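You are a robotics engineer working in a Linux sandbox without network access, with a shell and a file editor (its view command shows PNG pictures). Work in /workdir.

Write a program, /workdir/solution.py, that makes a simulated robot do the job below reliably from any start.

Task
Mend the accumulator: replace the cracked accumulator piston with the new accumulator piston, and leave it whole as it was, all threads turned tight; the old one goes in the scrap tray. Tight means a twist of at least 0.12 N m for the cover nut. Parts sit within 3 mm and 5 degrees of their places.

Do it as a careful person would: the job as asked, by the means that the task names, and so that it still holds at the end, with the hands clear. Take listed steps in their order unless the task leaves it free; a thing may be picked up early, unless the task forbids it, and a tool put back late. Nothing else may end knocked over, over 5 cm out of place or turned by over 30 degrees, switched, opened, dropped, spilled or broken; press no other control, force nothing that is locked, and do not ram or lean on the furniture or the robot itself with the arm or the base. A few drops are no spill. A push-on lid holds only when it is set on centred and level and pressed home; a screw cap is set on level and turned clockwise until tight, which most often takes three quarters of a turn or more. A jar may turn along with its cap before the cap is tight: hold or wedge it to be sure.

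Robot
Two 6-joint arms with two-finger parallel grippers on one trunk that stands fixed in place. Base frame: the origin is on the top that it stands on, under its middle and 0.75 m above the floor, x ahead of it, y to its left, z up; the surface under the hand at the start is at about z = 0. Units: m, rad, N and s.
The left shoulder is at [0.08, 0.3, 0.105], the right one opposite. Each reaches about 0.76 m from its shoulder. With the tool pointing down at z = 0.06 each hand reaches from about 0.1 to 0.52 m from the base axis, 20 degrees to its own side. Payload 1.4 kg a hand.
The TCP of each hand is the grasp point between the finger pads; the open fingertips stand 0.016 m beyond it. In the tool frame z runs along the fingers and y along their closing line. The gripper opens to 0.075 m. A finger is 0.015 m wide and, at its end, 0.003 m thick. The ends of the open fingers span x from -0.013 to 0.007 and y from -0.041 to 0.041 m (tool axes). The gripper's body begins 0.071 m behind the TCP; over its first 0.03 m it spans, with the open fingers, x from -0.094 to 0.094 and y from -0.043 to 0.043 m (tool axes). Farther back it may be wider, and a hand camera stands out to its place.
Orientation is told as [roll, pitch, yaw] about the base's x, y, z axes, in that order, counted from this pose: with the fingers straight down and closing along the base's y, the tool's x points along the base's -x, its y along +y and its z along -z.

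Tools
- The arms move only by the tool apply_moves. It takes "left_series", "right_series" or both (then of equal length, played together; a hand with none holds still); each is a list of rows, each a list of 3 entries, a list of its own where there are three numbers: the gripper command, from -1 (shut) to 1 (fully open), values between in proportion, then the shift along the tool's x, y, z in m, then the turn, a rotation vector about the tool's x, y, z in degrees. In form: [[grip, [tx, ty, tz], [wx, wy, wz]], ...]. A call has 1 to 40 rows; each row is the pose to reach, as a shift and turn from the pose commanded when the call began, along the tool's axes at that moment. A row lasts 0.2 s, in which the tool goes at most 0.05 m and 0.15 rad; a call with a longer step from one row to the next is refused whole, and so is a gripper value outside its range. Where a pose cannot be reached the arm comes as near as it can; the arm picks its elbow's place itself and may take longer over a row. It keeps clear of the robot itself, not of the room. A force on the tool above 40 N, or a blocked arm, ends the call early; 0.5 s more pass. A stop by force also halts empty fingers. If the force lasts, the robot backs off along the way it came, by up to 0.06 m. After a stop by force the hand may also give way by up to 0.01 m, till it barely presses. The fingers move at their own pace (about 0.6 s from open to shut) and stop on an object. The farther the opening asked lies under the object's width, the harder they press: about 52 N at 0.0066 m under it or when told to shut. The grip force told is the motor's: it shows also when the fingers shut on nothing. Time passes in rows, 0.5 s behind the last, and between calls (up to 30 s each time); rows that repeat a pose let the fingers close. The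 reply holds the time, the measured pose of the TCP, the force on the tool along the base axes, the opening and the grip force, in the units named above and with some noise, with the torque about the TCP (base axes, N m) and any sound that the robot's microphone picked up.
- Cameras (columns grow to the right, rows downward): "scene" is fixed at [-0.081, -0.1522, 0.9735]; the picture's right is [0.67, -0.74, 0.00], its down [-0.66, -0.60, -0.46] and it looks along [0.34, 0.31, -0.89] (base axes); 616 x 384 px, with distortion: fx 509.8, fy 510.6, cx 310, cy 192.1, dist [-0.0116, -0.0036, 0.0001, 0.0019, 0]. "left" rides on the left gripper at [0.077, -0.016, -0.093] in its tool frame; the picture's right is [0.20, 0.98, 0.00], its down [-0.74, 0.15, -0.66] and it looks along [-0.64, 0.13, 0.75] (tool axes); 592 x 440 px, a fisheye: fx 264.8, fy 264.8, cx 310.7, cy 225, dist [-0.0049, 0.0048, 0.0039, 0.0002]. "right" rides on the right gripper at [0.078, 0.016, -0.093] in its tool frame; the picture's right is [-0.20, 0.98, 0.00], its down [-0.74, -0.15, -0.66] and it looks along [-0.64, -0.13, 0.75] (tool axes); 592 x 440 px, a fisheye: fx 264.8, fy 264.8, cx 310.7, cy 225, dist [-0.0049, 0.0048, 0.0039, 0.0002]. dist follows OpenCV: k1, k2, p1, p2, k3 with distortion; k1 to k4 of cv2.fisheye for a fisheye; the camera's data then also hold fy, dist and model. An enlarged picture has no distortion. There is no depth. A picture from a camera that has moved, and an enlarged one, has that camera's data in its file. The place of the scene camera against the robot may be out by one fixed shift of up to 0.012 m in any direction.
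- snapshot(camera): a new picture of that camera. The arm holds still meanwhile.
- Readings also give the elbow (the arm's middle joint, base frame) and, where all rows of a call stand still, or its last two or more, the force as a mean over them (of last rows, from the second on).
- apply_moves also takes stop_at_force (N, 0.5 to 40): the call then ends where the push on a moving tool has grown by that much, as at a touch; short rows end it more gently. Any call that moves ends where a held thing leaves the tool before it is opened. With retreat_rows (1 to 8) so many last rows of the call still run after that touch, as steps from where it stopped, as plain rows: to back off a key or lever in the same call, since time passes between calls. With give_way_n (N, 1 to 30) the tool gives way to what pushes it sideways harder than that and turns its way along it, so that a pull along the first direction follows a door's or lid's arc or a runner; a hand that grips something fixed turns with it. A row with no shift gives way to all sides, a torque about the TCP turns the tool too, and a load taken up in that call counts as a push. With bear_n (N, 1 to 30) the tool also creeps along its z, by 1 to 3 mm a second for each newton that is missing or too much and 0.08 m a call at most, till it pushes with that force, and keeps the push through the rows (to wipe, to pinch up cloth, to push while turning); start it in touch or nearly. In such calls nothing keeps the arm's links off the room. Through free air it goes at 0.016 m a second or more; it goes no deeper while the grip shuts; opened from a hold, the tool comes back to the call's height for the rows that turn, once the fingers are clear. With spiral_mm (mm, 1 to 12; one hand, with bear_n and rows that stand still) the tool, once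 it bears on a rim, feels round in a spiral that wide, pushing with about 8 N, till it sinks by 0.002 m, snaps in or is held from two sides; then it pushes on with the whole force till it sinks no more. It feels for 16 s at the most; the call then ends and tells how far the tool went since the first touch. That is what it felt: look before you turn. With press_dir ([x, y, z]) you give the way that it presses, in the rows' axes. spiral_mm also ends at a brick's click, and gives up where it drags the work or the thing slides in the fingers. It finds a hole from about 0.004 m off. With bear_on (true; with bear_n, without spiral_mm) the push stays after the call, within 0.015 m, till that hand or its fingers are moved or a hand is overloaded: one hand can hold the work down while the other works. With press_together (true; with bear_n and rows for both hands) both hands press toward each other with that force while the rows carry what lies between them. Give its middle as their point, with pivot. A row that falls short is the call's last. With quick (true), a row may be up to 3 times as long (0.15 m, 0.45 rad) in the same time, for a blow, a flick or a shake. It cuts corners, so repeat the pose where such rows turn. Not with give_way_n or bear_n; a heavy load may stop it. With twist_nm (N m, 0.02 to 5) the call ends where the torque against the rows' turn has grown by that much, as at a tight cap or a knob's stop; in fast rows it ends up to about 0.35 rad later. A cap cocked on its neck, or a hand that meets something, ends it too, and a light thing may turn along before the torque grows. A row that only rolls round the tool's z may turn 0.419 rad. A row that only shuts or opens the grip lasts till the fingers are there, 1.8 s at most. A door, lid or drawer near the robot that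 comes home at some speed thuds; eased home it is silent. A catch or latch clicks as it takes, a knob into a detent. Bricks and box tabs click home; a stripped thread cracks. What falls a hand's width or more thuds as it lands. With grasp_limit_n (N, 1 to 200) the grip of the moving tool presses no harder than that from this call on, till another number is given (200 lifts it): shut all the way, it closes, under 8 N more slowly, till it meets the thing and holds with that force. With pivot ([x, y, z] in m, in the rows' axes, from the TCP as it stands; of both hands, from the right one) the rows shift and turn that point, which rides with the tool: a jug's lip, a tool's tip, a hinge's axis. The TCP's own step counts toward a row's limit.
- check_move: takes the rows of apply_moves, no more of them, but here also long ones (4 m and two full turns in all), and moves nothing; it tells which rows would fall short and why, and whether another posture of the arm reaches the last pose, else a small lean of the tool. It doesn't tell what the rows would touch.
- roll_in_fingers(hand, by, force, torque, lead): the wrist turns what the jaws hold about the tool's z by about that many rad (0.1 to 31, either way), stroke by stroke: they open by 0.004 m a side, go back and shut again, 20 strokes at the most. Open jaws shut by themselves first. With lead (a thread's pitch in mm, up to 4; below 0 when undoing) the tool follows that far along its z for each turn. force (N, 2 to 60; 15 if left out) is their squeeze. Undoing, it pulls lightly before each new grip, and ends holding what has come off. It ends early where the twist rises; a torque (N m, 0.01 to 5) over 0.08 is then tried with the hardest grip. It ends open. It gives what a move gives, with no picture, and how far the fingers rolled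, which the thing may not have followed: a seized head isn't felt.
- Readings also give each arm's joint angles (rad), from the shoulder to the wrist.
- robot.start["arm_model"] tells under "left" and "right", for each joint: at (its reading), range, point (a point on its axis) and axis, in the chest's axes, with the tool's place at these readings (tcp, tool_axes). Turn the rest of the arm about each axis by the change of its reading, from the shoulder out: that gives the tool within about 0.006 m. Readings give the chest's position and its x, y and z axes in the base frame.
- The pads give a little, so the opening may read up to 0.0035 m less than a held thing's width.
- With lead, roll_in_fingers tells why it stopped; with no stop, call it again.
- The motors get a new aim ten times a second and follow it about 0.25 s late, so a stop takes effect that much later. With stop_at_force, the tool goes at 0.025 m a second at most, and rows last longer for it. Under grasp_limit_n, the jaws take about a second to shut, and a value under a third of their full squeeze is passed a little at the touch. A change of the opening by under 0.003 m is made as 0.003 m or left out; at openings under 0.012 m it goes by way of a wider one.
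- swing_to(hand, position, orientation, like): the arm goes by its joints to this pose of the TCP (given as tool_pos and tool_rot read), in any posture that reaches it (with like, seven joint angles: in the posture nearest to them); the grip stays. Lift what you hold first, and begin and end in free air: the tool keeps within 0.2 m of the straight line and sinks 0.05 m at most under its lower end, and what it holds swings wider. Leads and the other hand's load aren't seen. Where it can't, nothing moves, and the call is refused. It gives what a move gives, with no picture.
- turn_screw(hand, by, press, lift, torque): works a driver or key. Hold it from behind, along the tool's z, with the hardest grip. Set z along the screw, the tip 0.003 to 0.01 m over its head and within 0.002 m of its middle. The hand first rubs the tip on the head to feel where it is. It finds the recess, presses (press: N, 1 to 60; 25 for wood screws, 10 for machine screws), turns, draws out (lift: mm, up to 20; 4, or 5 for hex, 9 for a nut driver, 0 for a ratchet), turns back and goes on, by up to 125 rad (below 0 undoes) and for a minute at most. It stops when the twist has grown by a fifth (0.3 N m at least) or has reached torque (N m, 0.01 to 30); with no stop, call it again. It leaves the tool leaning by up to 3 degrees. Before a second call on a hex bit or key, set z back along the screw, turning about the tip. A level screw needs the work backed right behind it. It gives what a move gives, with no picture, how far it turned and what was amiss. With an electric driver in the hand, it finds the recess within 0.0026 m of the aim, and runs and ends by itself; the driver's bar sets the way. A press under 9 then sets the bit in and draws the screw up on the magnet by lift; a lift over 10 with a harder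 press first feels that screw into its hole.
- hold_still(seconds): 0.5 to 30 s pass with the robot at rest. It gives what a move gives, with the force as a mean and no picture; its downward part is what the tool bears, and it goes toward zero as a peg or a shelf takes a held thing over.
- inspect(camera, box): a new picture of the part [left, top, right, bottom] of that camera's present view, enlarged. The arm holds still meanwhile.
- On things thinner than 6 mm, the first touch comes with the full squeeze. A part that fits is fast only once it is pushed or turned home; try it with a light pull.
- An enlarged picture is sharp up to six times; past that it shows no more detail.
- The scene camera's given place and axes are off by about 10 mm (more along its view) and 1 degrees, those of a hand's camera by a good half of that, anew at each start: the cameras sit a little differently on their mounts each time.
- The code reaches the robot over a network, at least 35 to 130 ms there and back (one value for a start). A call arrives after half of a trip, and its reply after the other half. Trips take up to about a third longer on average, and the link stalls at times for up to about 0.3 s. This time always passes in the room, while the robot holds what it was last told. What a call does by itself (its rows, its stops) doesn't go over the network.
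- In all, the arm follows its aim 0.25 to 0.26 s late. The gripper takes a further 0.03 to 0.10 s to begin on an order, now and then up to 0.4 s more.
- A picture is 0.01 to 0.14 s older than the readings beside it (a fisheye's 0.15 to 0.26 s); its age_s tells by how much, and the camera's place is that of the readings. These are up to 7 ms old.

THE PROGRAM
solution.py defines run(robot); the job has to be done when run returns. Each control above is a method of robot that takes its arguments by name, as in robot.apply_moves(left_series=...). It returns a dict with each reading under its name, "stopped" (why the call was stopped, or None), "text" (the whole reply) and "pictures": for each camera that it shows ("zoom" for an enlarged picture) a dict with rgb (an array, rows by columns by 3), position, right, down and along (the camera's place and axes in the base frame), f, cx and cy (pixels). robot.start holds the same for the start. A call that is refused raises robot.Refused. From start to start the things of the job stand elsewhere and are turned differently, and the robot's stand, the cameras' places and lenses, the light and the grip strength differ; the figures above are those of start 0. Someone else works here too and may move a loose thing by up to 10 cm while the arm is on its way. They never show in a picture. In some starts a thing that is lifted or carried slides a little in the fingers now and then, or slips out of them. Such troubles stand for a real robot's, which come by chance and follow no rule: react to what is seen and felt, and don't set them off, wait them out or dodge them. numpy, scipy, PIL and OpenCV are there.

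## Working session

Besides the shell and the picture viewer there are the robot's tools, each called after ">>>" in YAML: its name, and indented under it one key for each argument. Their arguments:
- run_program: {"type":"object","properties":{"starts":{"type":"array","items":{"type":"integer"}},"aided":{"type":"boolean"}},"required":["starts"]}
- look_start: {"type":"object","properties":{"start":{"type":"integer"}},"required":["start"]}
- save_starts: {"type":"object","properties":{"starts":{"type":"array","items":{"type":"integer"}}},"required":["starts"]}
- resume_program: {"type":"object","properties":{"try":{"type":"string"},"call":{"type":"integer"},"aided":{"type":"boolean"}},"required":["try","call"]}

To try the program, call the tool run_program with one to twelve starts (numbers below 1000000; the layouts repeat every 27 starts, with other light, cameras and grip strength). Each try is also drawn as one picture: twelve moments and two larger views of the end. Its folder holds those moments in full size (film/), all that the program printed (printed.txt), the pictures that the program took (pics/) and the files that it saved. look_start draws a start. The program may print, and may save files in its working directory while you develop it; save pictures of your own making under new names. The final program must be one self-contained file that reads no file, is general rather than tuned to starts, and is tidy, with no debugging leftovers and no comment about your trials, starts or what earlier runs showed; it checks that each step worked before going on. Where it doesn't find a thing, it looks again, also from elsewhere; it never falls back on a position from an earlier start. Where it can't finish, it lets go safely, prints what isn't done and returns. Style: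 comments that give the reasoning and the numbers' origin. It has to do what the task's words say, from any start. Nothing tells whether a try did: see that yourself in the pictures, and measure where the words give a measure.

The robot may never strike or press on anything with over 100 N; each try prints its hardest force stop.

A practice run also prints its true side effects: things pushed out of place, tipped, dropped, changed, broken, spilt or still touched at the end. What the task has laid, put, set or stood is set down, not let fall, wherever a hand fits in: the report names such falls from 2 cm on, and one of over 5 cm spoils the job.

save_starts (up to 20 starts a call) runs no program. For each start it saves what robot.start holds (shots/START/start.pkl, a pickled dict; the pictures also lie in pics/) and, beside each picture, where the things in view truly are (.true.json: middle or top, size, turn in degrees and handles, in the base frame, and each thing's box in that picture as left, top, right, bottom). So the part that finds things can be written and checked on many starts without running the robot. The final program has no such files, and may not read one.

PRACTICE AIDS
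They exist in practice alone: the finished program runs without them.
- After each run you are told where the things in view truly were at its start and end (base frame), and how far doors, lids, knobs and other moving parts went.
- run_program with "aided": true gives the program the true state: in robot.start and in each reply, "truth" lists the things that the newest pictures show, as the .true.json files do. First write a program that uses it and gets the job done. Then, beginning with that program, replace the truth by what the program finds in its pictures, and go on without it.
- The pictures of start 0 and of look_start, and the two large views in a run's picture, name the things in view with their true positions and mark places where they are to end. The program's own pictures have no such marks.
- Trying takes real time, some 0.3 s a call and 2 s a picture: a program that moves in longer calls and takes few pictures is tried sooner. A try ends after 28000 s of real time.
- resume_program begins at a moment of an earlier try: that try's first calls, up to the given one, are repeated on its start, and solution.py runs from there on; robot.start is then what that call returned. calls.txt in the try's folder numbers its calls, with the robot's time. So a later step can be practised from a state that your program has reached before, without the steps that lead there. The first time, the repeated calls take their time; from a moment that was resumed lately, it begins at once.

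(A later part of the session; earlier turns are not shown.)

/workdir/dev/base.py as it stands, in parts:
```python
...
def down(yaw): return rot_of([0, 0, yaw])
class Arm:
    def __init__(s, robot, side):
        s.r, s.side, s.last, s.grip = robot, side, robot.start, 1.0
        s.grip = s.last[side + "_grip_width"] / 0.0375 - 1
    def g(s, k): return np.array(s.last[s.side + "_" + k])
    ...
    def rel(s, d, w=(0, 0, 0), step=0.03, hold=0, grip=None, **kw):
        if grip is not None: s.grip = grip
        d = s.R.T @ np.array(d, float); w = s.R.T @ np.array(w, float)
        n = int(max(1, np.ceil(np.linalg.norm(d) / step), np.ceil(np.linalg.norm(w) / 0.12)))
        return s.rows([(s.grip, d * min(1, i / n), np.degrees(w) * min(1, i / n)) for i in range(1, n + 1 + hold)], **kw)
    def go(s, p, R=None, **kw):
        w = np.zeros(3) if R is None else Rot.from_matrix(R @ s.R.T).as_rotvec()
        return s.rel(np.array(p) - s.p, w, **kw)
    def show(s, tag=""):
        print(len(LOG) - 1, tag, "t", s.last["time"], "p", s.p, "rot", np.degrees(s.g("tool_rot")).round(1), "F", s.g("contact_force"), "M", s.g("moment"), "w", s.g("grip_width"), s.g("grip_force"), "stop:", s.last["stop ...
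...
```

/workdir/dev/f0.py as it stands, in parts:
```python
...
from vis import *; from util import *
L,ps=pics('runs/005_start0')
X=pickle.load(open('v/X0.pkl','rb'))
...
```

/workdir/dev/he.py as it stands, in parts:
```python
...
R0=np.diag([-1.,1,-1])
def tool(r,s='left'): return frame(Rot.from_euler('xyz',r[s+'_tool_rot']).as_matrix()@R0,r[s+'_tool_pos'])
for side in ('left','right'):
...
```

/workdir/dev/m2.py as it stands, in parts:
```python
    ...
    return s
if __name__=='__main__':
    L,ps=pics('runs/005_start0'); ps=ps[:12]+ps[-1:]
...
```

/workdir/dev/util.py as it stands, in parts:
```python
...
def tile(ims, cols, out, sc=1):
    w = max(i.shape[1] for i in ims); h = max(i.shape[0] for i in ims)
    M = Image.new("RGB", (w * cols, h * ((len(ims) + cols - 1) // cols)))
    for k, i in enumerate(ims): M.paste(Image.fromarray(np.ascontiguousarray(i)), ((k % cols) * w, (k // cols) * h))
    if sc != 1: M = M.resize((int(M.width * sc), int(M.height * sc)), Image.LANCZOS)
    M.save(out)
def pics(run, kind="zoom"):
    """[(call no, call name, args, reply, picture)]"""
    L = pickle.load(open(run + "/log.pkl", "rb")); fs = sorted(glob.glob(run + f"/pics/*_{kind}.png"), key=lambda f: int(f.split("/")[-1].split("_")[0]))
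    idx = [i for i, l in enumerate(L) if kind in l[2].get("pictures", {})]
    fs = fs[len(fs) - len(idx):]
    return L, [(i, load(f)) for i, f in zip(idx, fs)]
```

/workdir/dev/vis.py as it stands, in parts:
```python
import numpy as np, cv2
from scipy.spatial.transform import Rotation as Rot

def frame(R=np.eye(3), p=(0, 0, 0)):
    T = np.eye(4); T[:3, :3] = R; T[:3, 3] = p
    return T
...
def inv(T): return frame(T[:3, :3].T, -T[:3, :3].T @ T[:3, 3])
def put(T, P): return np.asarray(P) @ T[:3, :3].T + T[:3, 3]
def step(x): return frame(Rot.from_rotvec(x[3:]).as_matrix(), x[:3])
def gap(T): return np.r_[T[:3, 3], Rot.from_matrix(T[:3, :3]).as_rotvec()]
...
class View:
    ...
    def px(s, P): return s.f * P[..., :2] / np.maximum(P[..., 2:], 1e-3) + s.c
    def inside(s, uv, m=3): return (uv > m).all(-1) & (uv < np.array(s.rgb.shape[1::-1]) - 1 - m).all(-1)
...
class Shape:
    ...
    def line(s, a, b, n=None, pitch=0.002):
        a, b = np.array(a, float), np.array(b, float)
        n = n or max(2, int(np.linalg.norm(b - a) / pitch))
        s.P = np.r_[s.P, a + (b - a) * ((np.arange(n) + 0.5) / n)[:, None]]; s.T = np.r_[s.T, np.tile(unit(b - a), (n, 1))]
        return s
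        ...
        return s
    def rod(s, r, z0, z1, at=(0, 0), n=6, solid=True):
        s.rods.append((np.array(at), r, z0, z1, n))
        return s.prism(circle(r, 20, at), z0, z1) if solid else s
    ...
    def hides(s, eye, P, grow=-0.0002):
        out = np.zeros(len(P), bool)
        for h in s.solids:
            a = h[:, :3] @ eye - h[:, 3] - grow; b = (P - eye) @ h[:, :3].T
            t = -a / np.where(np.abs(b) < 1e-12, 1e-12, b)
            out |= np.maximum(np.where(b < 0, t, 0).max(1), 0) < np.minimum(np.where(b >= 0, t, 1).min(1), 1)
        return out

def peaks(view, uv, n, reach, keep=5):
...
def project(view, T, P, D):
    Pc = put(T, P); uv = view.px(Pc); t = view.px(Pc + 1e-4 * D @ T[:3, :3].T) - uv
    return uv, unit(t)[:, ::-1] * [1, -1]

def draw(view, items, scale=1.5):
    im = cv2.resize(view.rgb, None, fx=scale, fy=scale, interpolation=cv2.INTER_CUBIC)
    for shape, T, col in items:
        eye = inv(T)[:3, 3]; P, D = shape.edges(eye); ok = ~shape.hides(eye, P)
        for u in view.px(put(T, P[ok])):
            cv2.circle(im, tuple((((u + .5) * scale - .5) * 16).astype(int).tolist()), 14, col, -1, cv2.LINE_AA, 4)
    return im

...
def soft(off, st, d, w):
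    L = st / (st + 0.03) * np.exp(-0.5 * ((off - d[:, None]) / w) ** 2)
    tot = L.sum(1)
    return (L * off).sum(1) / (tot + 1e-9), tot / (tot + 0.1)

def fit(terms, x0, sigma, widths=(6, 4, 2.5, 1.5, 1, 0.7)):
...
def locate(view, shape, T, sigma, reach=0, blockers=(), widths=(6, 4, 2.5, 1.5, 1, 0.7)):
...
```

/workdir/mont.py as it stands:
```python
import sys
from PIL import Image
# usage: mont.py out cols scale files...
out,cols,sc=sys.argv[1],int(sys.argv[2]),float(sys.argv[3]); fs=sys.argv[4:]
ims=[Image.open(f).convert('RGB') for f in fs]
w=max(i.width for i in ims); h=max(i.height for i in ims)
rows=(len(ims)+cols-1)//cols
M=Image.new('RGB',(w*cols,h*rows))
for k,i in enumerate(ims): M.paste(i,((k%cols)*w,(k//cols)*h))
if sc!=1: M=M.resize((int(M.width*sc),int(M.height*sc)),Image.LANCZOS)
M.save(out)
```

View /workdir/v/a.png

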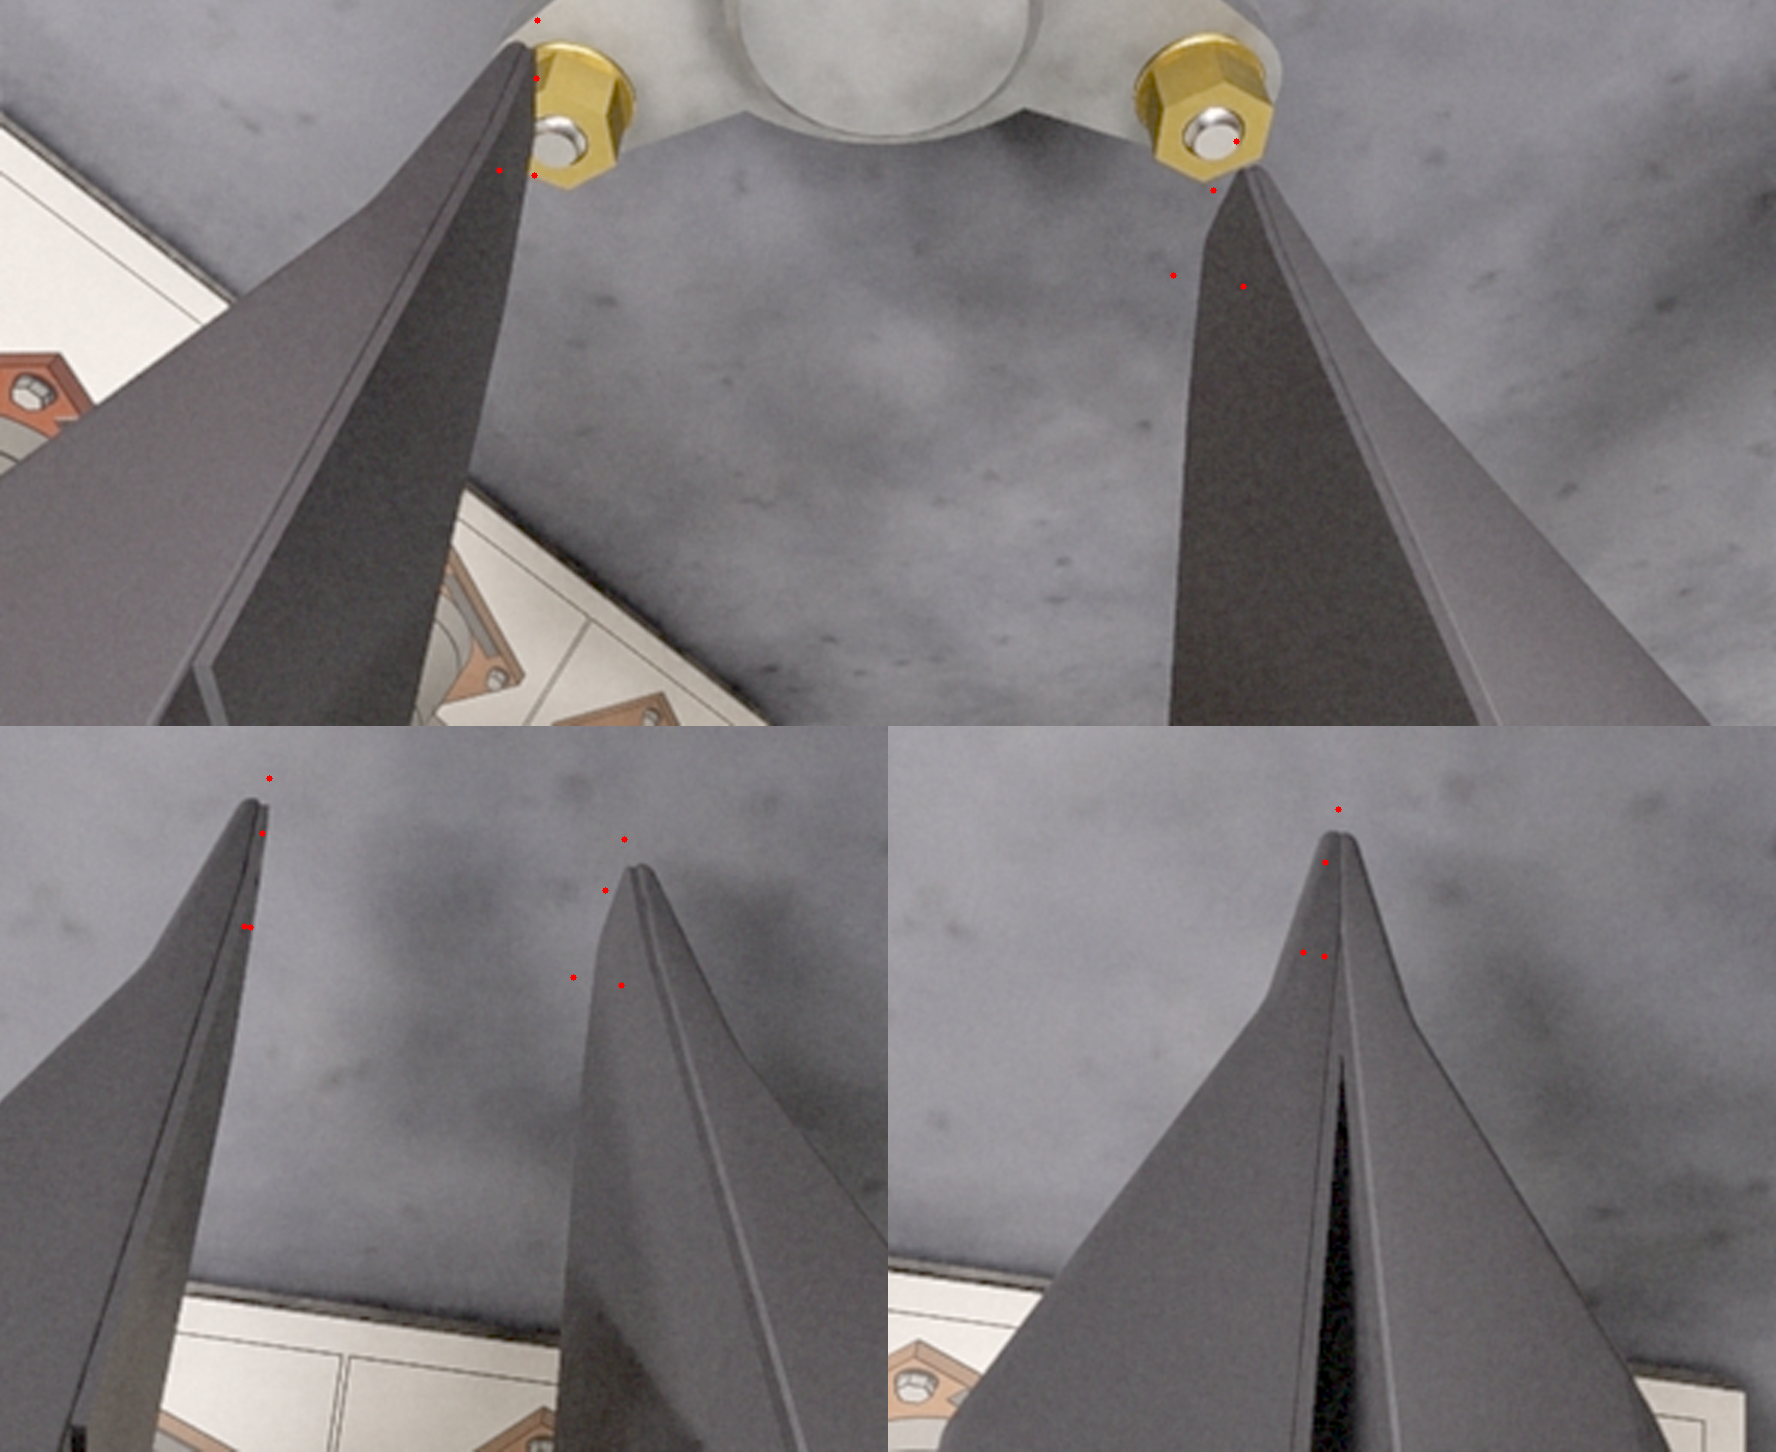

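```bash
cd /workdir; cat > dev/e3.py <<'E'
def scene_box(robot, P, half):
    p = robot.start["pictures"]["scene"]; d = np.array(P) - p["position"]
    u = p["f"] * (d @ p["right"]) / (d @ p["along"]) + p["cx"]; v = p["f"] * (d @ p["down"]) / (d @ p["along"]) + p["cy"]
    return [int(u - half * 1.6), int(v - half), int(u + half * 1.6), int(v + half)]
def main(robot):
    for side, sg in (("left", 1), ("right", -1)):
        a = Arm(robot, side)
        a.go([0.27, 0.27 * sg, 0.14], down(0))
        a.go([0.22, 0.13 * sg, 0.12], down(-0.3 * sg))
        for g in (1, 0.2, -0.5, -0.85):
            a.rel([0, 0, 0], grip=g, hold=3); a.show()
            robot.inspect(camera=side, box=[150, 150, 470, 380])
        if side == "left":
            P = np.array([0.36, 0.0, 0.25])
            y = robot.start["pictures"]["scene"]["position"] - P; y /= np.linalg.norm(y)
            z = np.array([0.7, -0.7, 0]); z -= y * (y @ z); z /= np.linalg.norm(z)
            R = np.array([np.cross(y, z), y, z]).T
            a.go([0.27, 0.1, 0.2], Rot.from_rotvec([-0.5, -0.5, 0]).as_matrix() @ down(-0.78))
            for i in range(2): a.go(P, R)
            a.show()
            robot.inspect(camera="scene", box=scene_box(robot, a.p - 0.02 * z, 36))
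            robot.inspect(camera="scene", box=scene_box(robot, a.p - 0.07 * z, 90))
            R = np.array([y, np.cross(z, y), z]).T
            for i in range(2): a.go(P, R)
            a.show()
            robot.inspect(camera="scene", box=scene_box(robot, a.p - 0.02 * z, 36))
            a.go([0.27, 0.27, 0.14], down(0))
E
cat dev/base.py dev/e3.py > solution.py
```

```text
(no output)
```

>>> run_program:
  starts: [17,21,24]

```text
start 17: the program ran to its end; ended at 36 s after 29 calls; force stops 0; side effects: none; picture: runs/006_start17/film.png
truly, at the start (base frame, m): new accumulator piston middle [0.14, 0.104, 0.022], turned -107.0 degrees; accumulator cover middle [0.298, 0.18, 0.067], turned -90.0 degrees; cover nut middle [0.338, 0.18, 0.065], turned -90.0 degrees; cover nut middle [0.258, 0.226, 0.065], turned -90.0 degrees; cover nut middle [0.259, 0.134, 0.065], turned -90.0 degrees; scrap tray top [0.37, 0.0, 0.004], turned -90.0 degrees; pump cover middle [0.36, -0.25, 0.012], turned -90.0 degrees; outer rotor middle [0.25, -0.275, 0.006], turned -90.0 degrees; pump dowel middle [0.405, -0.455, 0.017], turned -90.0 degrees; pump body middle [0.285, -0.42, 0.018], turned -90.0 degrees; pump dowel middle [0.405, -0.495, 0.017], turned -90.0 degrees; leaflet middle [0.614, -0.42, 0.133], turned -90.0 degrees; pump screw middle [0.405, -0.535, 0.014], turned -90.0 degrees; leaflet middle [0.601, 0.116, 0.133], turned -88.0 degrees; pump screw middle [0.405, -0.575, 0.014], turned -90.0 degrees; scrap tray middle [0.37, 0.0, 0.014], turned -90.0 degrees
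truly, at the end (base frame, m): new accumulator piston middle [0.14, 0.104, 0.022], turned -107.0 degrees; accumulator cover middle [0.298, 0.18, 0.067], turned -90.0 degrees; cover nut middle [0.338, 0.18, 0.065], turned -90.0 degrees; cover nut middle [0.258, 0.226, 0.065], turned -90.0 degrees; cover nut middle [0.259, 0.134, 0.065], turned -90.0 degrees; scrap tray top [0.37, 0.0, 0.004], turned -90.0 degrees; outer rotor middle [0.25, -0.275, 0.006], turned -90.0 degrees; pump cover middle [0.36, -0.25, 0.012], turned -90.0 degrees; scrap tray middle [0.37, 0.0, 0.014], turned -90.0 degrees; pump body middle [0.285, -0.42, 0.018], turned -90.0 degrees; leaflet middle [0.601, 0.116, 0.133], turned -88.0 degrees; pump dowel middle [0.405, -0.455, 0.017], turned -90.0 degrees; pump dowel middle [0.405, -0.495, 0.017], turned -90.0 degrees
3  t 4.8 p [0.2142 0.1304 0.1175] rot [  0.1   1.5 -17. ] F [-3.3  4.2 -2.7] M [-0.05  0.05 -0.03] w 0.075 0.0 stop: None
5  t 6.6 p [0.2144 0.1303 0.1175] rot [  0.3   1.4 -16.8] F [-2.8  3.3 -1.3] M [-0.03  0.06 -0.02] w 0.045 0.0 stop: None
7  t 8.3 p [0.2147 0.1303 0.1176] rot [  0.3   1.4 -16.8] F [-1.9  4.  -2.1] M [-0.04  0.06 -0.04] w 0.019 0.1 stop: None
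9  t 10.1 p [0.215  0.1303 0.1177] rot [  0.4   1.3 -16.8] F [-2.2  3.6 -1.1] M [ 0.    0.09 -0.06] w 0.006 0.2 stop: None
13  t 17.5 p [ 0.3579 -0.0025  0.2537] rot [ 106.6   17.8 -135.6] F [-0.4 -2.1  0.4] M [0.05 0.12 0.04] w 0.006 0.1 stop: None
17  t 19.6 p [ 0.3575 -0.0002  0.2615] rot [ 108.5   26.  -132.8] F [-1.6 -0.4  4.5] M [0.08 0.14 0.1 ] w 0.006 0.0 stop: None
22  t 30.4 p [ 0.2103 -0.1346  0.117 ] rot [-0.4  1.5 17. ] F [-1.3 -4.2 -1.5] M [-0.05  0.07  0.05] w 0.075 0.0 stop: None
24  t 32.1 p [ 0.2112 -0.1336  0.1169] rot [-0.3  1.3 17. ] F [-1.4 -1.1 -0.4] M [-0.04  0.08  0.04] w 0.045 0.1 stop: None
26  t 33.9 p [ 0.2113 -0.1337  0.1169] rot [-0.4  1.2 17.1] F [-2.9 -3.7 -2. ] M [0.02 0.07 0.04] w 0.019 0.1 stop: None
28  t 35.6 p [ 0.2116 -0.1336  0.1169] rot [-0.6  1.1 16.7] F [-0.4 -3.  -1.8] M [0.01 0.07 0.05] w 0.006 0.0 stop: None

start 21: the program ran to its end; ended at 34 s after 29 calls; force stops 0; side effects: none; picture: runs/006_start21/film.png
truly, at the start (base frame, m): new accumulator piston middle [0.155, 0.006, 0.022], turned 48.0 degrees; accumulator cover middle [0.298, 0.03, 0.067], turned -90.0 degrees; cover nut middle [0.338, 0.03, 0.065], turned -90.0 degrees; cover nut middle [0.258, 0.076, 0.065], turned -90.0 degrees; cover nut middle [0.259, -0.016, 0.065], turned -90.0 degrees; scrap tray top [0.411, -0.011, 0.004], turned 131.0 degrees; pump cover middle [0.36, -0.4, 0.012], turned -90.0 degrees; outer rotor middle [0.25, -0.425, 0.006], turned -90.0 degrees; inner rotor middle [0.415, 0.55, 0.028], turned -92.0 degrees; scrap tray middle [0.411, -0.011, 0.014], turned 131.0 degrees; pump body middle [0.285, -0.57, 0.018], turned -90.0 degrees; pump dowel middle [0.405, -0.605, 0.017], turned -90.0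 degrees; leaflet middle [0.614, -0.57, 0.133], turned -90.0 degrees; leaflet middle [0.613, 0.002, 0.133], turned -91.0 degrees; pump dowel middle [0.405, -0.645, 0.017], turned -90.0 degrees; pump screw middle [0.405, -0.685, 0.014], turned -90.0 degrees
truly, at the end (base frame, m): new accumulator piston middle [0.155, 0.006, 0.022], turned 48.0 degrees; accumulator cover middle [0.298, 0.03, 0.067], turned -90.0 degrees; cover nut middle [0.338, 0.03, 0.065], turned -90.0 degrees; cover nut middle [0.258, 0.076, 0.065], turned -90.0 degrees; cover nut middle [0.259, -0.016, 0.065], turned -90.0 degrees; scrap tray top [0.411, -0.011, 0.004], turned 131.0 degrees; scrap tray middle [0.411, -0.011, 0.014], turned 131.0 degrees; outer rotor middle [0.25, -0.425, 0.006], turned -90.0 degrees; pump cover middle [0.36, -0.4, 0.012], turned -90.0 degrees; inner rotor middle [0.415, 0.55, 0.028], turned -92.0 degrees; leaflet middle [0.613, 0.002, 0.133], turned -91.0 degrees; pump body middle [0.285, -0.57, 0.018], turned -90.0 degrees
3  t 4.7 p [0.2113 0.1334 0.1169] rot [  0.4   1.1 -17.1] F [-1.2  3.7 -1.8] M [ 0.    0.08 -0.05] w 0.0749 0.0 stop: None
5  t 6.4 p [0.2115 0.1336 0.117 ] rot [  0.3   1.2 -17. ] F [-1.2  2.6 -1.4] M [ 0.01  0.05 -0.03] w 0.0451 0.1 stop: None
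7  t 8.0 p [0.2118 0.1336 0.1171] rot [  0.3   1.1 -16.9] F [-2.6  2.5 -1.9] M [ 0.03  0.07 -0.05] w 0.0189 0.1 stop: None
9  t 9.7 p [0.2115 0.1331 0.1172] rot [  0.3   1.1 -17.1] F [-3.2  3.4 -1.3] M [-0.01  0.03 -0.04] w 0.0059 0.0 stop: None
13  t 17.1 p [ 0.359  -0.0011  0.2513] rot [ 109.5   11.7 -135.7] F [-2.2  3.4 -0.1] M [-0.01  0.04 -0.04] w 0.0059 0.0 stop: None
17  t 19.0 p [ 0.3584 -0.0019  0.2542] rot [ 110.1   20.  -132.6] F [-3.7  2.1  2.6] M [ 0.02  0.08 -0.02] w 0.0059 0.1 stop: None
22  t 29.3 p [ 0.2135 -0.133   0.117 ] rot [-0.6  0.9 16.9] F [-1.5 -3.7 -2.1] M [0.01 0.11 0.08] w 0.0749 0.0 stop: None
24  t 31.0 p [ 0.214  -0.1329  0.117 ] rot [-0.5  0.8 16.8] F [-2.8 -2.6 -0.8] M [-0.02  0.02  0.04] w 0.0451 0.1 stop: None
26  t 32.6 p [ 0.2141 -0.1325  0.1172] rot [-0.5  0.8 16.9] F [-3.1 -3.2 -1.7] M [-0.06  0.06  0.03] w 0.0189 0.1 stop: None
28  t 34.3 p [ 0.2138 -0.1323  0.117 ] rot [-0.6  0.8 17. ] F [-3.  -4.2 -2.9] M [0.01 0.06 0.03] w 0.0059 0.1 stop: None

start 24: the program ran to its end; ended at 34 s after 29 calls; force stops 0; side effects: none; picture: runs/006_start24/film.png
truly, at the start (base frame, m): new accumulator piston middle [0.126, -0.091, 0.022], turned -142.0 degrees; accumulator cover middle [0.298, 0.03, 0.067], turned -90.0 degrees; cover nut middle [0.338, 0.03, 0.065], turned -90.0 degrees; cover nut middle [0.258, 0.076, 0.065], turned -90.0 degrees; cover nut middle [0.259, -0.016, 0.065], turned -90.0 degrees; scrap tray top [0.415, 0.035, 0.004], turned 7.0 degrees; pump cover middle [0.36, -0.4, 0.012], turned -90.0 degrees; outer rotor middle [0.25, -0.425, 0.006], turned -90.0 degrees; inner rotor middle [0.415, 0.55, 0.028], turned -92.0 degrees; scrap tray middle [0.415, 0.035, 0.014], turned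 7.0 degrees; leaflet middle [0.609, 0.058, 0.133], turned -93.0 degrees; pump body middle [0.285, -0.57, 0.018], turned -90.0 degrees; pump dowel middle [0.405, -0.605, 0.017], turned -90.0 degrees; leaflet middle [0.614, -0.57, 0.133], turned -90.0 degrees; pump dowel middle [0.405, -0.645, 0.017], turned -90.0 degrees; pump screw middle [0.405, -0.685, 0.014], turned -90.0 degrees
truly, at the end (base frame, m): new accumulator piston middle [0.126, -0.091, 0.022], turned -142.0 degrees; accumulator cover middle [0.298, 0.03, 0.067], turned -90.0 degrees; cover nut middle [0.338, 0.03, 0.065], turned -90.0 degrees; cover nut middle [0.258, 0.076, 0.065], turned -90.0 degrees; cover nut middle [0.259, -0.016, 0.065], turned -90.0 degrees; scrap tray top [0.415, 0.035, 0.004], turned 7.0 degrees; scrap tray middle [0.415, 0.035, 0.014], turned 7.0 degrees; outer rotor middle [0.25, -0.425, 0.006], turned -90.0 degrees; pump cover middle [0.36, -0.4, 0.012], turned -90.0 degrees; inner rotor middle [0.415, 0.55, 0.028], turned -92.0 degrees; leaflet middle [0.609, 0.058, 0.133], turned -93.0 degrees; pump body middle [0.285, -0.57, 0.018], turned -90.0 degrees
3  t 4.7 p [0.2094 0.1324 0.1207] rot [ -0.1   0.8 -17. ] F [-2.6  2.8 -1.1] M [-0.02  0.09 -0.05] w 0.075 0.2 stop: None
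5  t 6.3 p [0.2096 0.1325 0.1195] rot [  0.3   1.  -16.8] F [-2.2  2.8 -2.3] M [-0.02  0.   -0.09] w 0.045 0.1 stop: None
7  t 7.9 p [0.2096 0.1323 0.1196] rot [  0.3   1.  -16.9] F [-1.7  2.8 -1. ] M [-0.06  0.06 -0.06] w 0.019 0.1 stop: None
9  t 9.6 p [0.2096 0.1322 0.1197] rot [  0.3   0.9 -16.7] F [-1.6  1.9 -2. ] M [ 0.01  0.06 -0.08] w 0.0061 0.1 stop: None
13  t 16.7 p [ 0.3592 -0.0033  0.2549] rot [ 106.    14.8 -135.7] F [ 0.6 -2.9  0.2] M [-0.01  0.1   0.04] w 0.0061 0.1 stop: None
17  t 18.7 p [0.3586 0.0009 0.2605] rot [ 107.9   24.6 -132.4] F [-1.1 -0.3  4.4] M [-0.09  0.21  0.03] w 0.0061 0.1 stop: None
22  t 28.9 p [ 0.2143 -0.1306  0.1191] rot [-0.6  0.4 17.1] F [-2.6 -4.2 -2.3] M [0.05 0.04 0.04] w 0.075 0.2 stop: None
24  t 30.6 p [ 0.2144 -0.1302  0.1188] rot [-0.6  0.5 16.9] F [-3.2 -3.6 -1.7] M [0.   0.08 0.05] w 0.045 0.2 stop: None
26  t 32.2 p [ 0.2145 -0.1301  0.119 ] rot [-0.6  0.4 16.9] F [-2.4 -2.8 -1.9] M [0.03 0.06 0.03] w 0.019 0.0 stop: None
28  t 33.8 p [ 0.2146 -0.1301  0.1189] rot [-0.5  0.4 16.9] F [-3.1 -3.5 -2.6] M [-0.01  0.08  0.02] w 0.0061 0.0 stop: None
```

```bash
cd /workdir; ls runs; P=$(ls -d runs/*_start17)/pics; python3 mont.py v/a.png 3 1 $(ls $P/*zoom.png | sed -n '1p;3p;5,8p')
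```

```text
003_start2
004_start0
005_start0
006_start17
006_start21
006_start24
```

View /workdir/v/a.png

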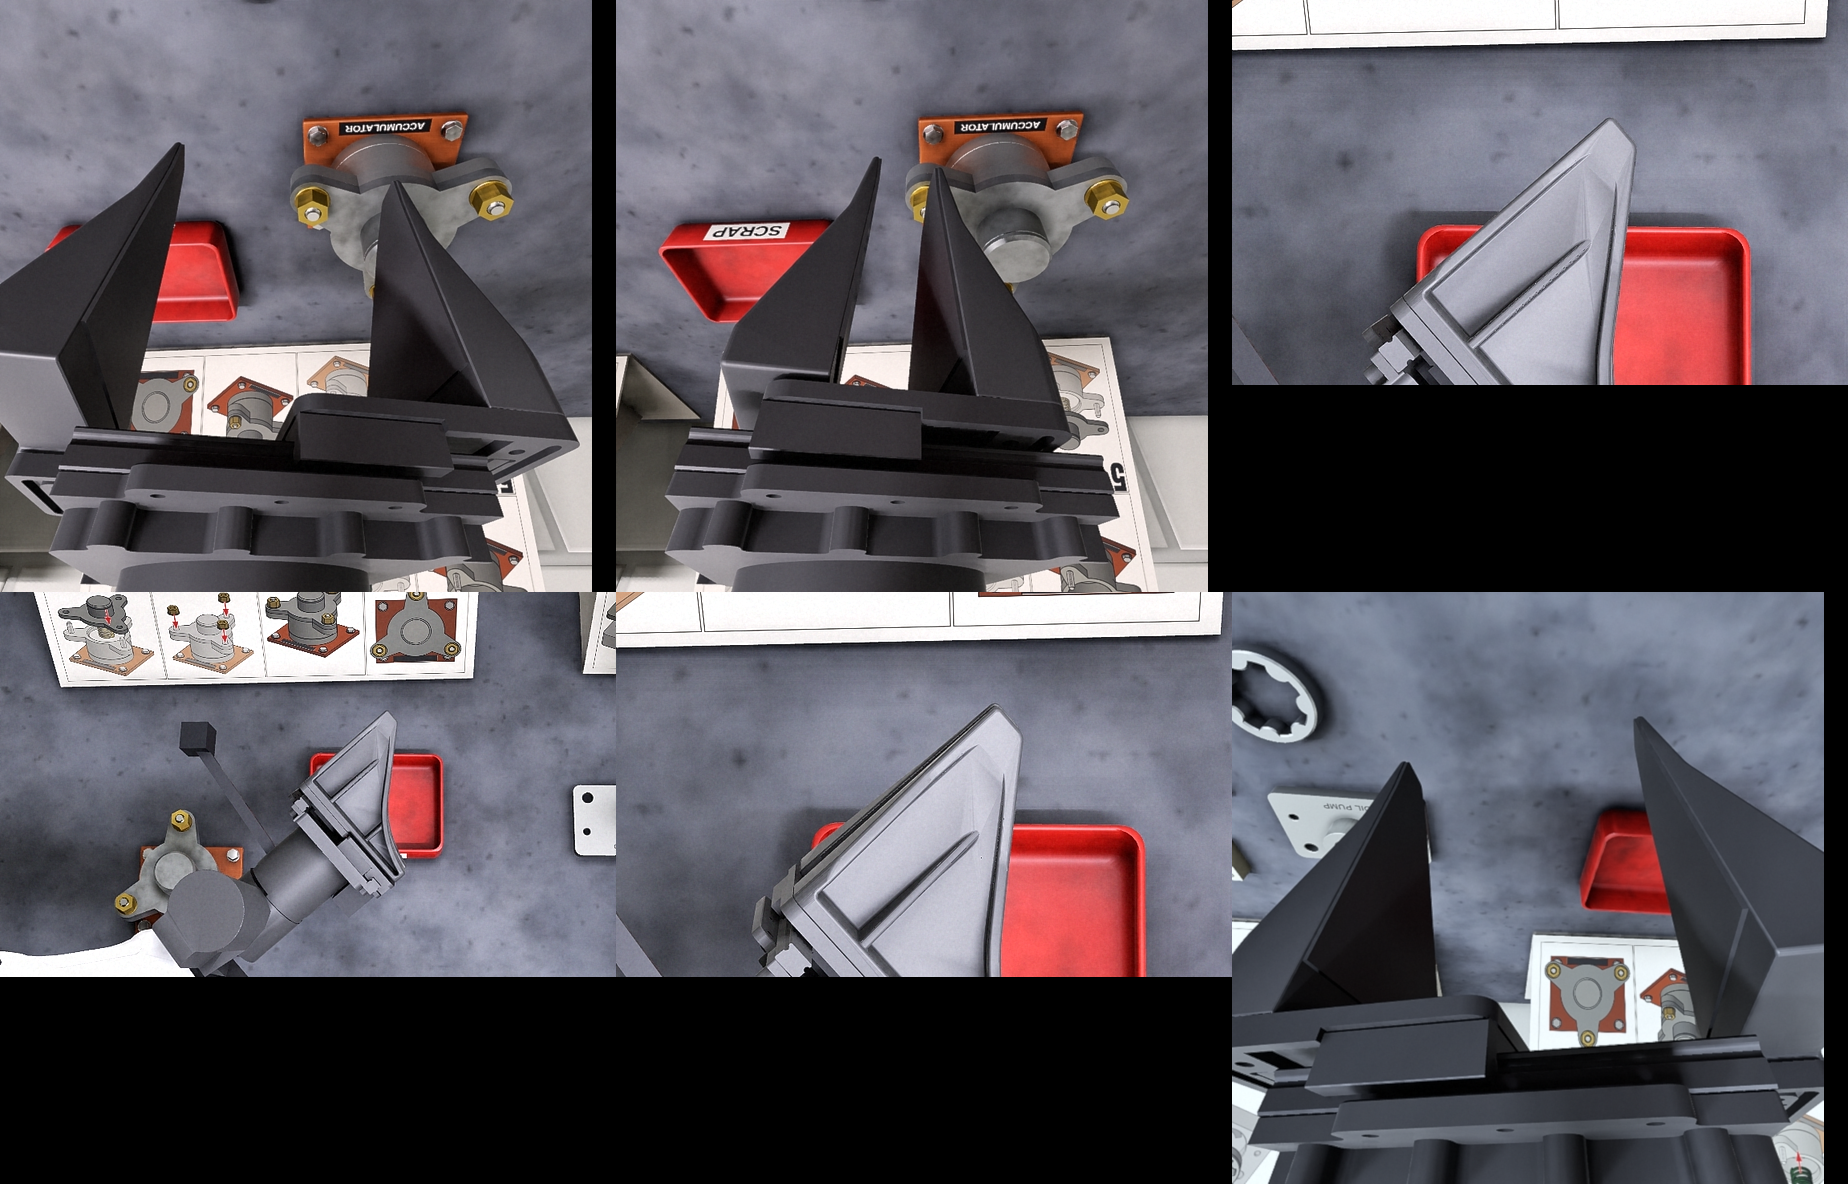

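```bash
cd /workdir; cat > dev/f1.py <<'E'
import sys; sys.path.insert(0,'dev')
from vis import *; from util import *
R0=np.diag([-1.,1,-1])
def tool(r,s='left'): return frame(Rot.from_euler('xyz',r[s+'_tool_rot']).as_matrix()@R0,r[s+'_tool_pos'])
ims=[]
for run in ('runs/006_start17','runs/006_start21'):
    L,ps=pics(run); i,p=ps[4]; v=View(p); T=inv(v.pose)@tool(L[i-1][2]); print(inv(T)[:3,3])
    xs=np.arange(-0.06,0.03,0.0001); zs=np.arange(-0.06,0.035,0.0001)
    X,Z=np.meshgrid(xs,zs); uv=v.px(put(T,np.stack([X,0*X+0.004,Z],-1)))
    im=cv2.remap(v.rgb,uv[...,0].astype(np.float32),uv[...,1].astype(np.float32),cv2.INTER_CUBIC)
    for k in range(0,len(xs),100): im[:,k]=(0,255,0) if k!=600 else (255,255,0)
    for k in range(0,len(zs),100): im[k]=(0,255,0) if k!=600 else (255,255,0)
    ims.append(im)
tile(ims,2,'v/a.png')
E
python3 dev/f1.py
```

```text
[0.01410774 0.77807019 0.01725363]
[0.00308491 0.72623598 0.0015129 ]
```

View /workdir/v/a.png

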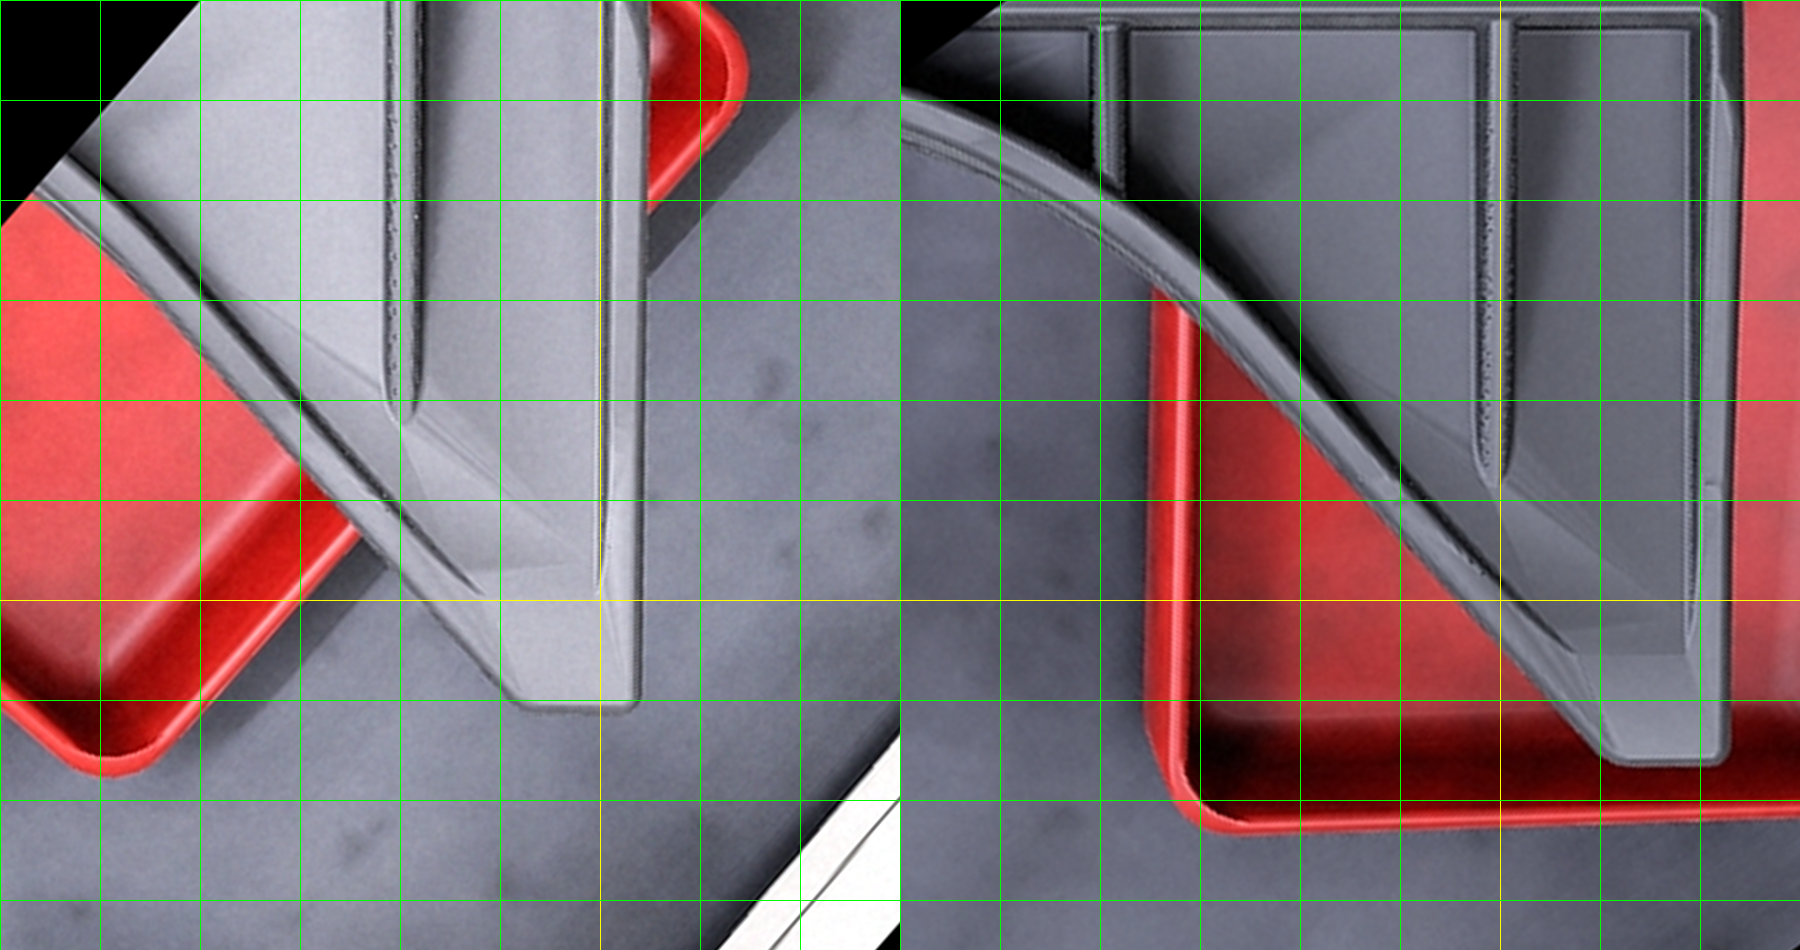

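```bash
cd /workdir; python3 - <<'E'
s=open('dev/vis.py').read()
s=s.replace("""    def rod(s""","""    def hull(s, pts):
        s.solids.append(np.unique(ConvexHull(pts).equations.round(7), axis=0) * [1, 1, 1, -1])
        return s
    def rod(s""").replace("import numpy as np, cv2\n","import numpy as np, cv2\nfrom scipy.spatial import ConvexHull\n")
open('dev/vis.py','w').write(s)
E
cat > dev/f2.py <<'E'
import sys; sys.path.insert(0,'dev')
from vis import *; from util import *
np.set_printoptions(precision=2,suppress=True,linewidth=150)
R0=np.diag([-1.,1,-1])
def tool(r,s='left'): return frame(Rot.from_euler('xyz',r[s+'_tool_rot']).as_matrix()@R0,r[s+'_tool_pos'])
NOM={'left':step(np.array([77.46,-15.95,-93.63,-599.2,-488.02,1303.68])/1000),'right':step(np.array([77.5,16.05,-93.71,-514.76,-632.58,1689.7])/1000)}
G=dict(y0=0.,y1=0.002,xf=0.0075,t0=0.003,kz=-0.008,ky=0.0075,kx=0.0066,sy=0.027,sx=0.007,xb=-0.039,yb=0.001,x0=-0.0062)
def fingers(g,w):
    s=Shape()
    for sg in (1,-1):
        V=lambda x,y,z: np.array([x,sg*(w/2+y),z])
        a,b=V(0.0066,g['y0'],0.016),V(g['x0'],g['y0'],0.016)
        c=V(g['xb'],g['yb'],-0.020); d=V(g['xf'],g['y1'],-0.040)
        t,k,sh=V(0.0066,g['t0'],0.016),V(g['kx'],g['ky'],g['kz']),V(g['sx'],g['sy'],-0.040)
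        mix=lambda p,q,u:p+(q-p)*u
        s.line(mix(a,b,.15),mix(a,b,.8),8).line(mix(b,c,.08),c,22).line(mix(a,d,.05),d,22).line(mix(t,k,.1),mix(t,k,.95),14).line(mix(k,sh,.05),sh,22)
        s.line(mix(a,t,.3),mix(a,t,.7),2)
        s.hull([a,b,c,d,t,V(g['x0'],0.002,0.016),k,V(g['xb'],0.005,-0.02),V(g['xb'],g['yb'],-0.04),V(g['xf'],g['ky'],-0.04)])
        s.hull([k,sh,d,V(g['kx'],0.002,g['kz']),V(-0.03,0.003,-0.04),V(-0.03,0.02,-0.04)])
    return s
def sets():
    out=[]
    for run in ('runs/006_start17','runs/006_start21','runs/006_start24'):
        L,ps=pics(run)
        for side,sl in (('left',ps[:4]),('right',ps[7:11])):
            out.append((side,[(View(p),L[i-1][2][side+'_grip_width']) for i,p in sl]))
    L,ps=pics('runs/005_start0'); out.append(('left',[(View(p),L[i-1][2]['left_grip_width']) for i,p in ps[12:15]]))
    return out
if __name__=='__main__':
    S=sets(); Ts=[]
    for side,vs in S:
        T=inv(NOM[side]); v,w=vs[1]
        T,q,sd=locate(v,fingers(G,w),T,[.005,.005,.005,.005,.005,.005],45)
        x,q,sd=fit([(v,fingers(G,w),lambda x:T@step(x),()) for v,w in vs],np.zeros(6),[.005]*3+[.005]*3); Ts.append(T@step(x)); print(q)
    keys=list(G); nk=len(keys)
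    for wd in (5,4,3,2,2,1.5,1,1,.7):
        N=nk+6*len(S); Js=[];O=[];St=[]
        for i,(side,vs) in enumerate(S):
            T=Ts[i]; eye=inv(T)[:3,3]
            for v,w in vs:
                s=fingers(G,w); P,D=s.P,s.T; ok=~s.hides(eye,P,-0.0004)&v.inside(v.px(put(T,P)))
                uv,n=project(v,T,P[ok],D[ok]); off,st=peaks(v,uv,n,int(3*wd+3)); J=np.zeros((ok.sum(),N))
                for k,key in enumerate(keys): J[:,k]=((v.px(put(T,fingers({**G,key:G[key]+1e-6},w).P[ok]))-uv)*n).sum(1)/1e-6
                for k in range(6): J[:,nk+6*i+k]=((v.px(put(T@step(np.eye(6)[k]*1e-6),P[ok]))-uv)*n).sum(1)/1e-6
                Js.append(J);O.append(off);St.append(st)
        J=np.concatenate(Js);O=np.concatenate(O);St=np.concatenate(St); x=np.zeros(N)
        pr=np.r_[np.full(nk,0.002),np.tile([.01,.01,.01,.003,.003,.003],len(S))]
        x0=np.r_[np.zeros(nk),np.concatenate([gap(NOM[s[0]]@T) for s,T in zip(S,Ts)])]
        for _ in range(10):
            d=J@x; aim,wt=soft(O,St,d,wd)
            H=J.T@(J*wt[:,None])+np.diag(pr**-2.); x=x+np.linalg.solve(H,J.T@(wt*(aim-d))-(x+x0)/pr**2)
        for k,key in enumerate(keys): G[key]+=x[k]
        Ts=[T@step(x[nk+6*i:nk+6*i+6]) for i,T in enumerate(Ts)]
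    print(soft(O,St,J@x,1)[1].mean(),{k:round(float(v)*1000,2) for k,v in G.items()})
    for (side,vs),T in zip(S,Ts): print(side,(inv(T)[:3,3]-NOM[side][:3,3])*1000,np.degrees(gap(NOM[side]@T)[3:]))
    ims=[]
    for i,j in ((0,0),(3,1)):
        v,w=S[i][1][j]; v.rgb=(255*(v.rgb/255.)**0.6).astype(np.uint8); ims.append(draw(v,[(fingers(G,w),Ts[i],(0,255,0))],3)[300:1100])
    tile(ims,1,'v/a.png'); pickle.dump((G,Ts),open('v/f2.pkl','wb'))
E
python3 dev/f2.py
```

```text
0.728746849807028
0.6862717923254383
0.6992502940426936
0.7183021207129368
0.7216038249914862
0.7309706565393038
0.6667487418019411
0.8713515177403576 {'y0': -0.25, 'y1': 2.64, 'xf': 8.88, 't0': 2.72, 'kz': -10.12, 'ky': 7.66, 'kx': 6.03, 'sy': 19.97, 'sx': 6.32, 'xb': -37.73, 'yb': 1.24, 'x0': -6.53}
left [0.16 3.06 0.5 ] [ 0.12  0.4  -0.03]
right [-11.15   0.93   6.02] [ 0.21  0.01 -0.36]
left [-4.53  0.81  2.78] [ 0.18 -0.23 -0.45]
right [-0.54 -2.38 -0.8 ] [ 0.76 -0.02  0.13]
left [ 4.49 -0.59 -5.86] [-0.15 -0.27 -0.12]
right [ 2.85 -7.75  4.17] [-0.    0.12 -0.05]
left [-0.4   0.59  3.32] [ 0.06 -0.03 -0.2 ]
```

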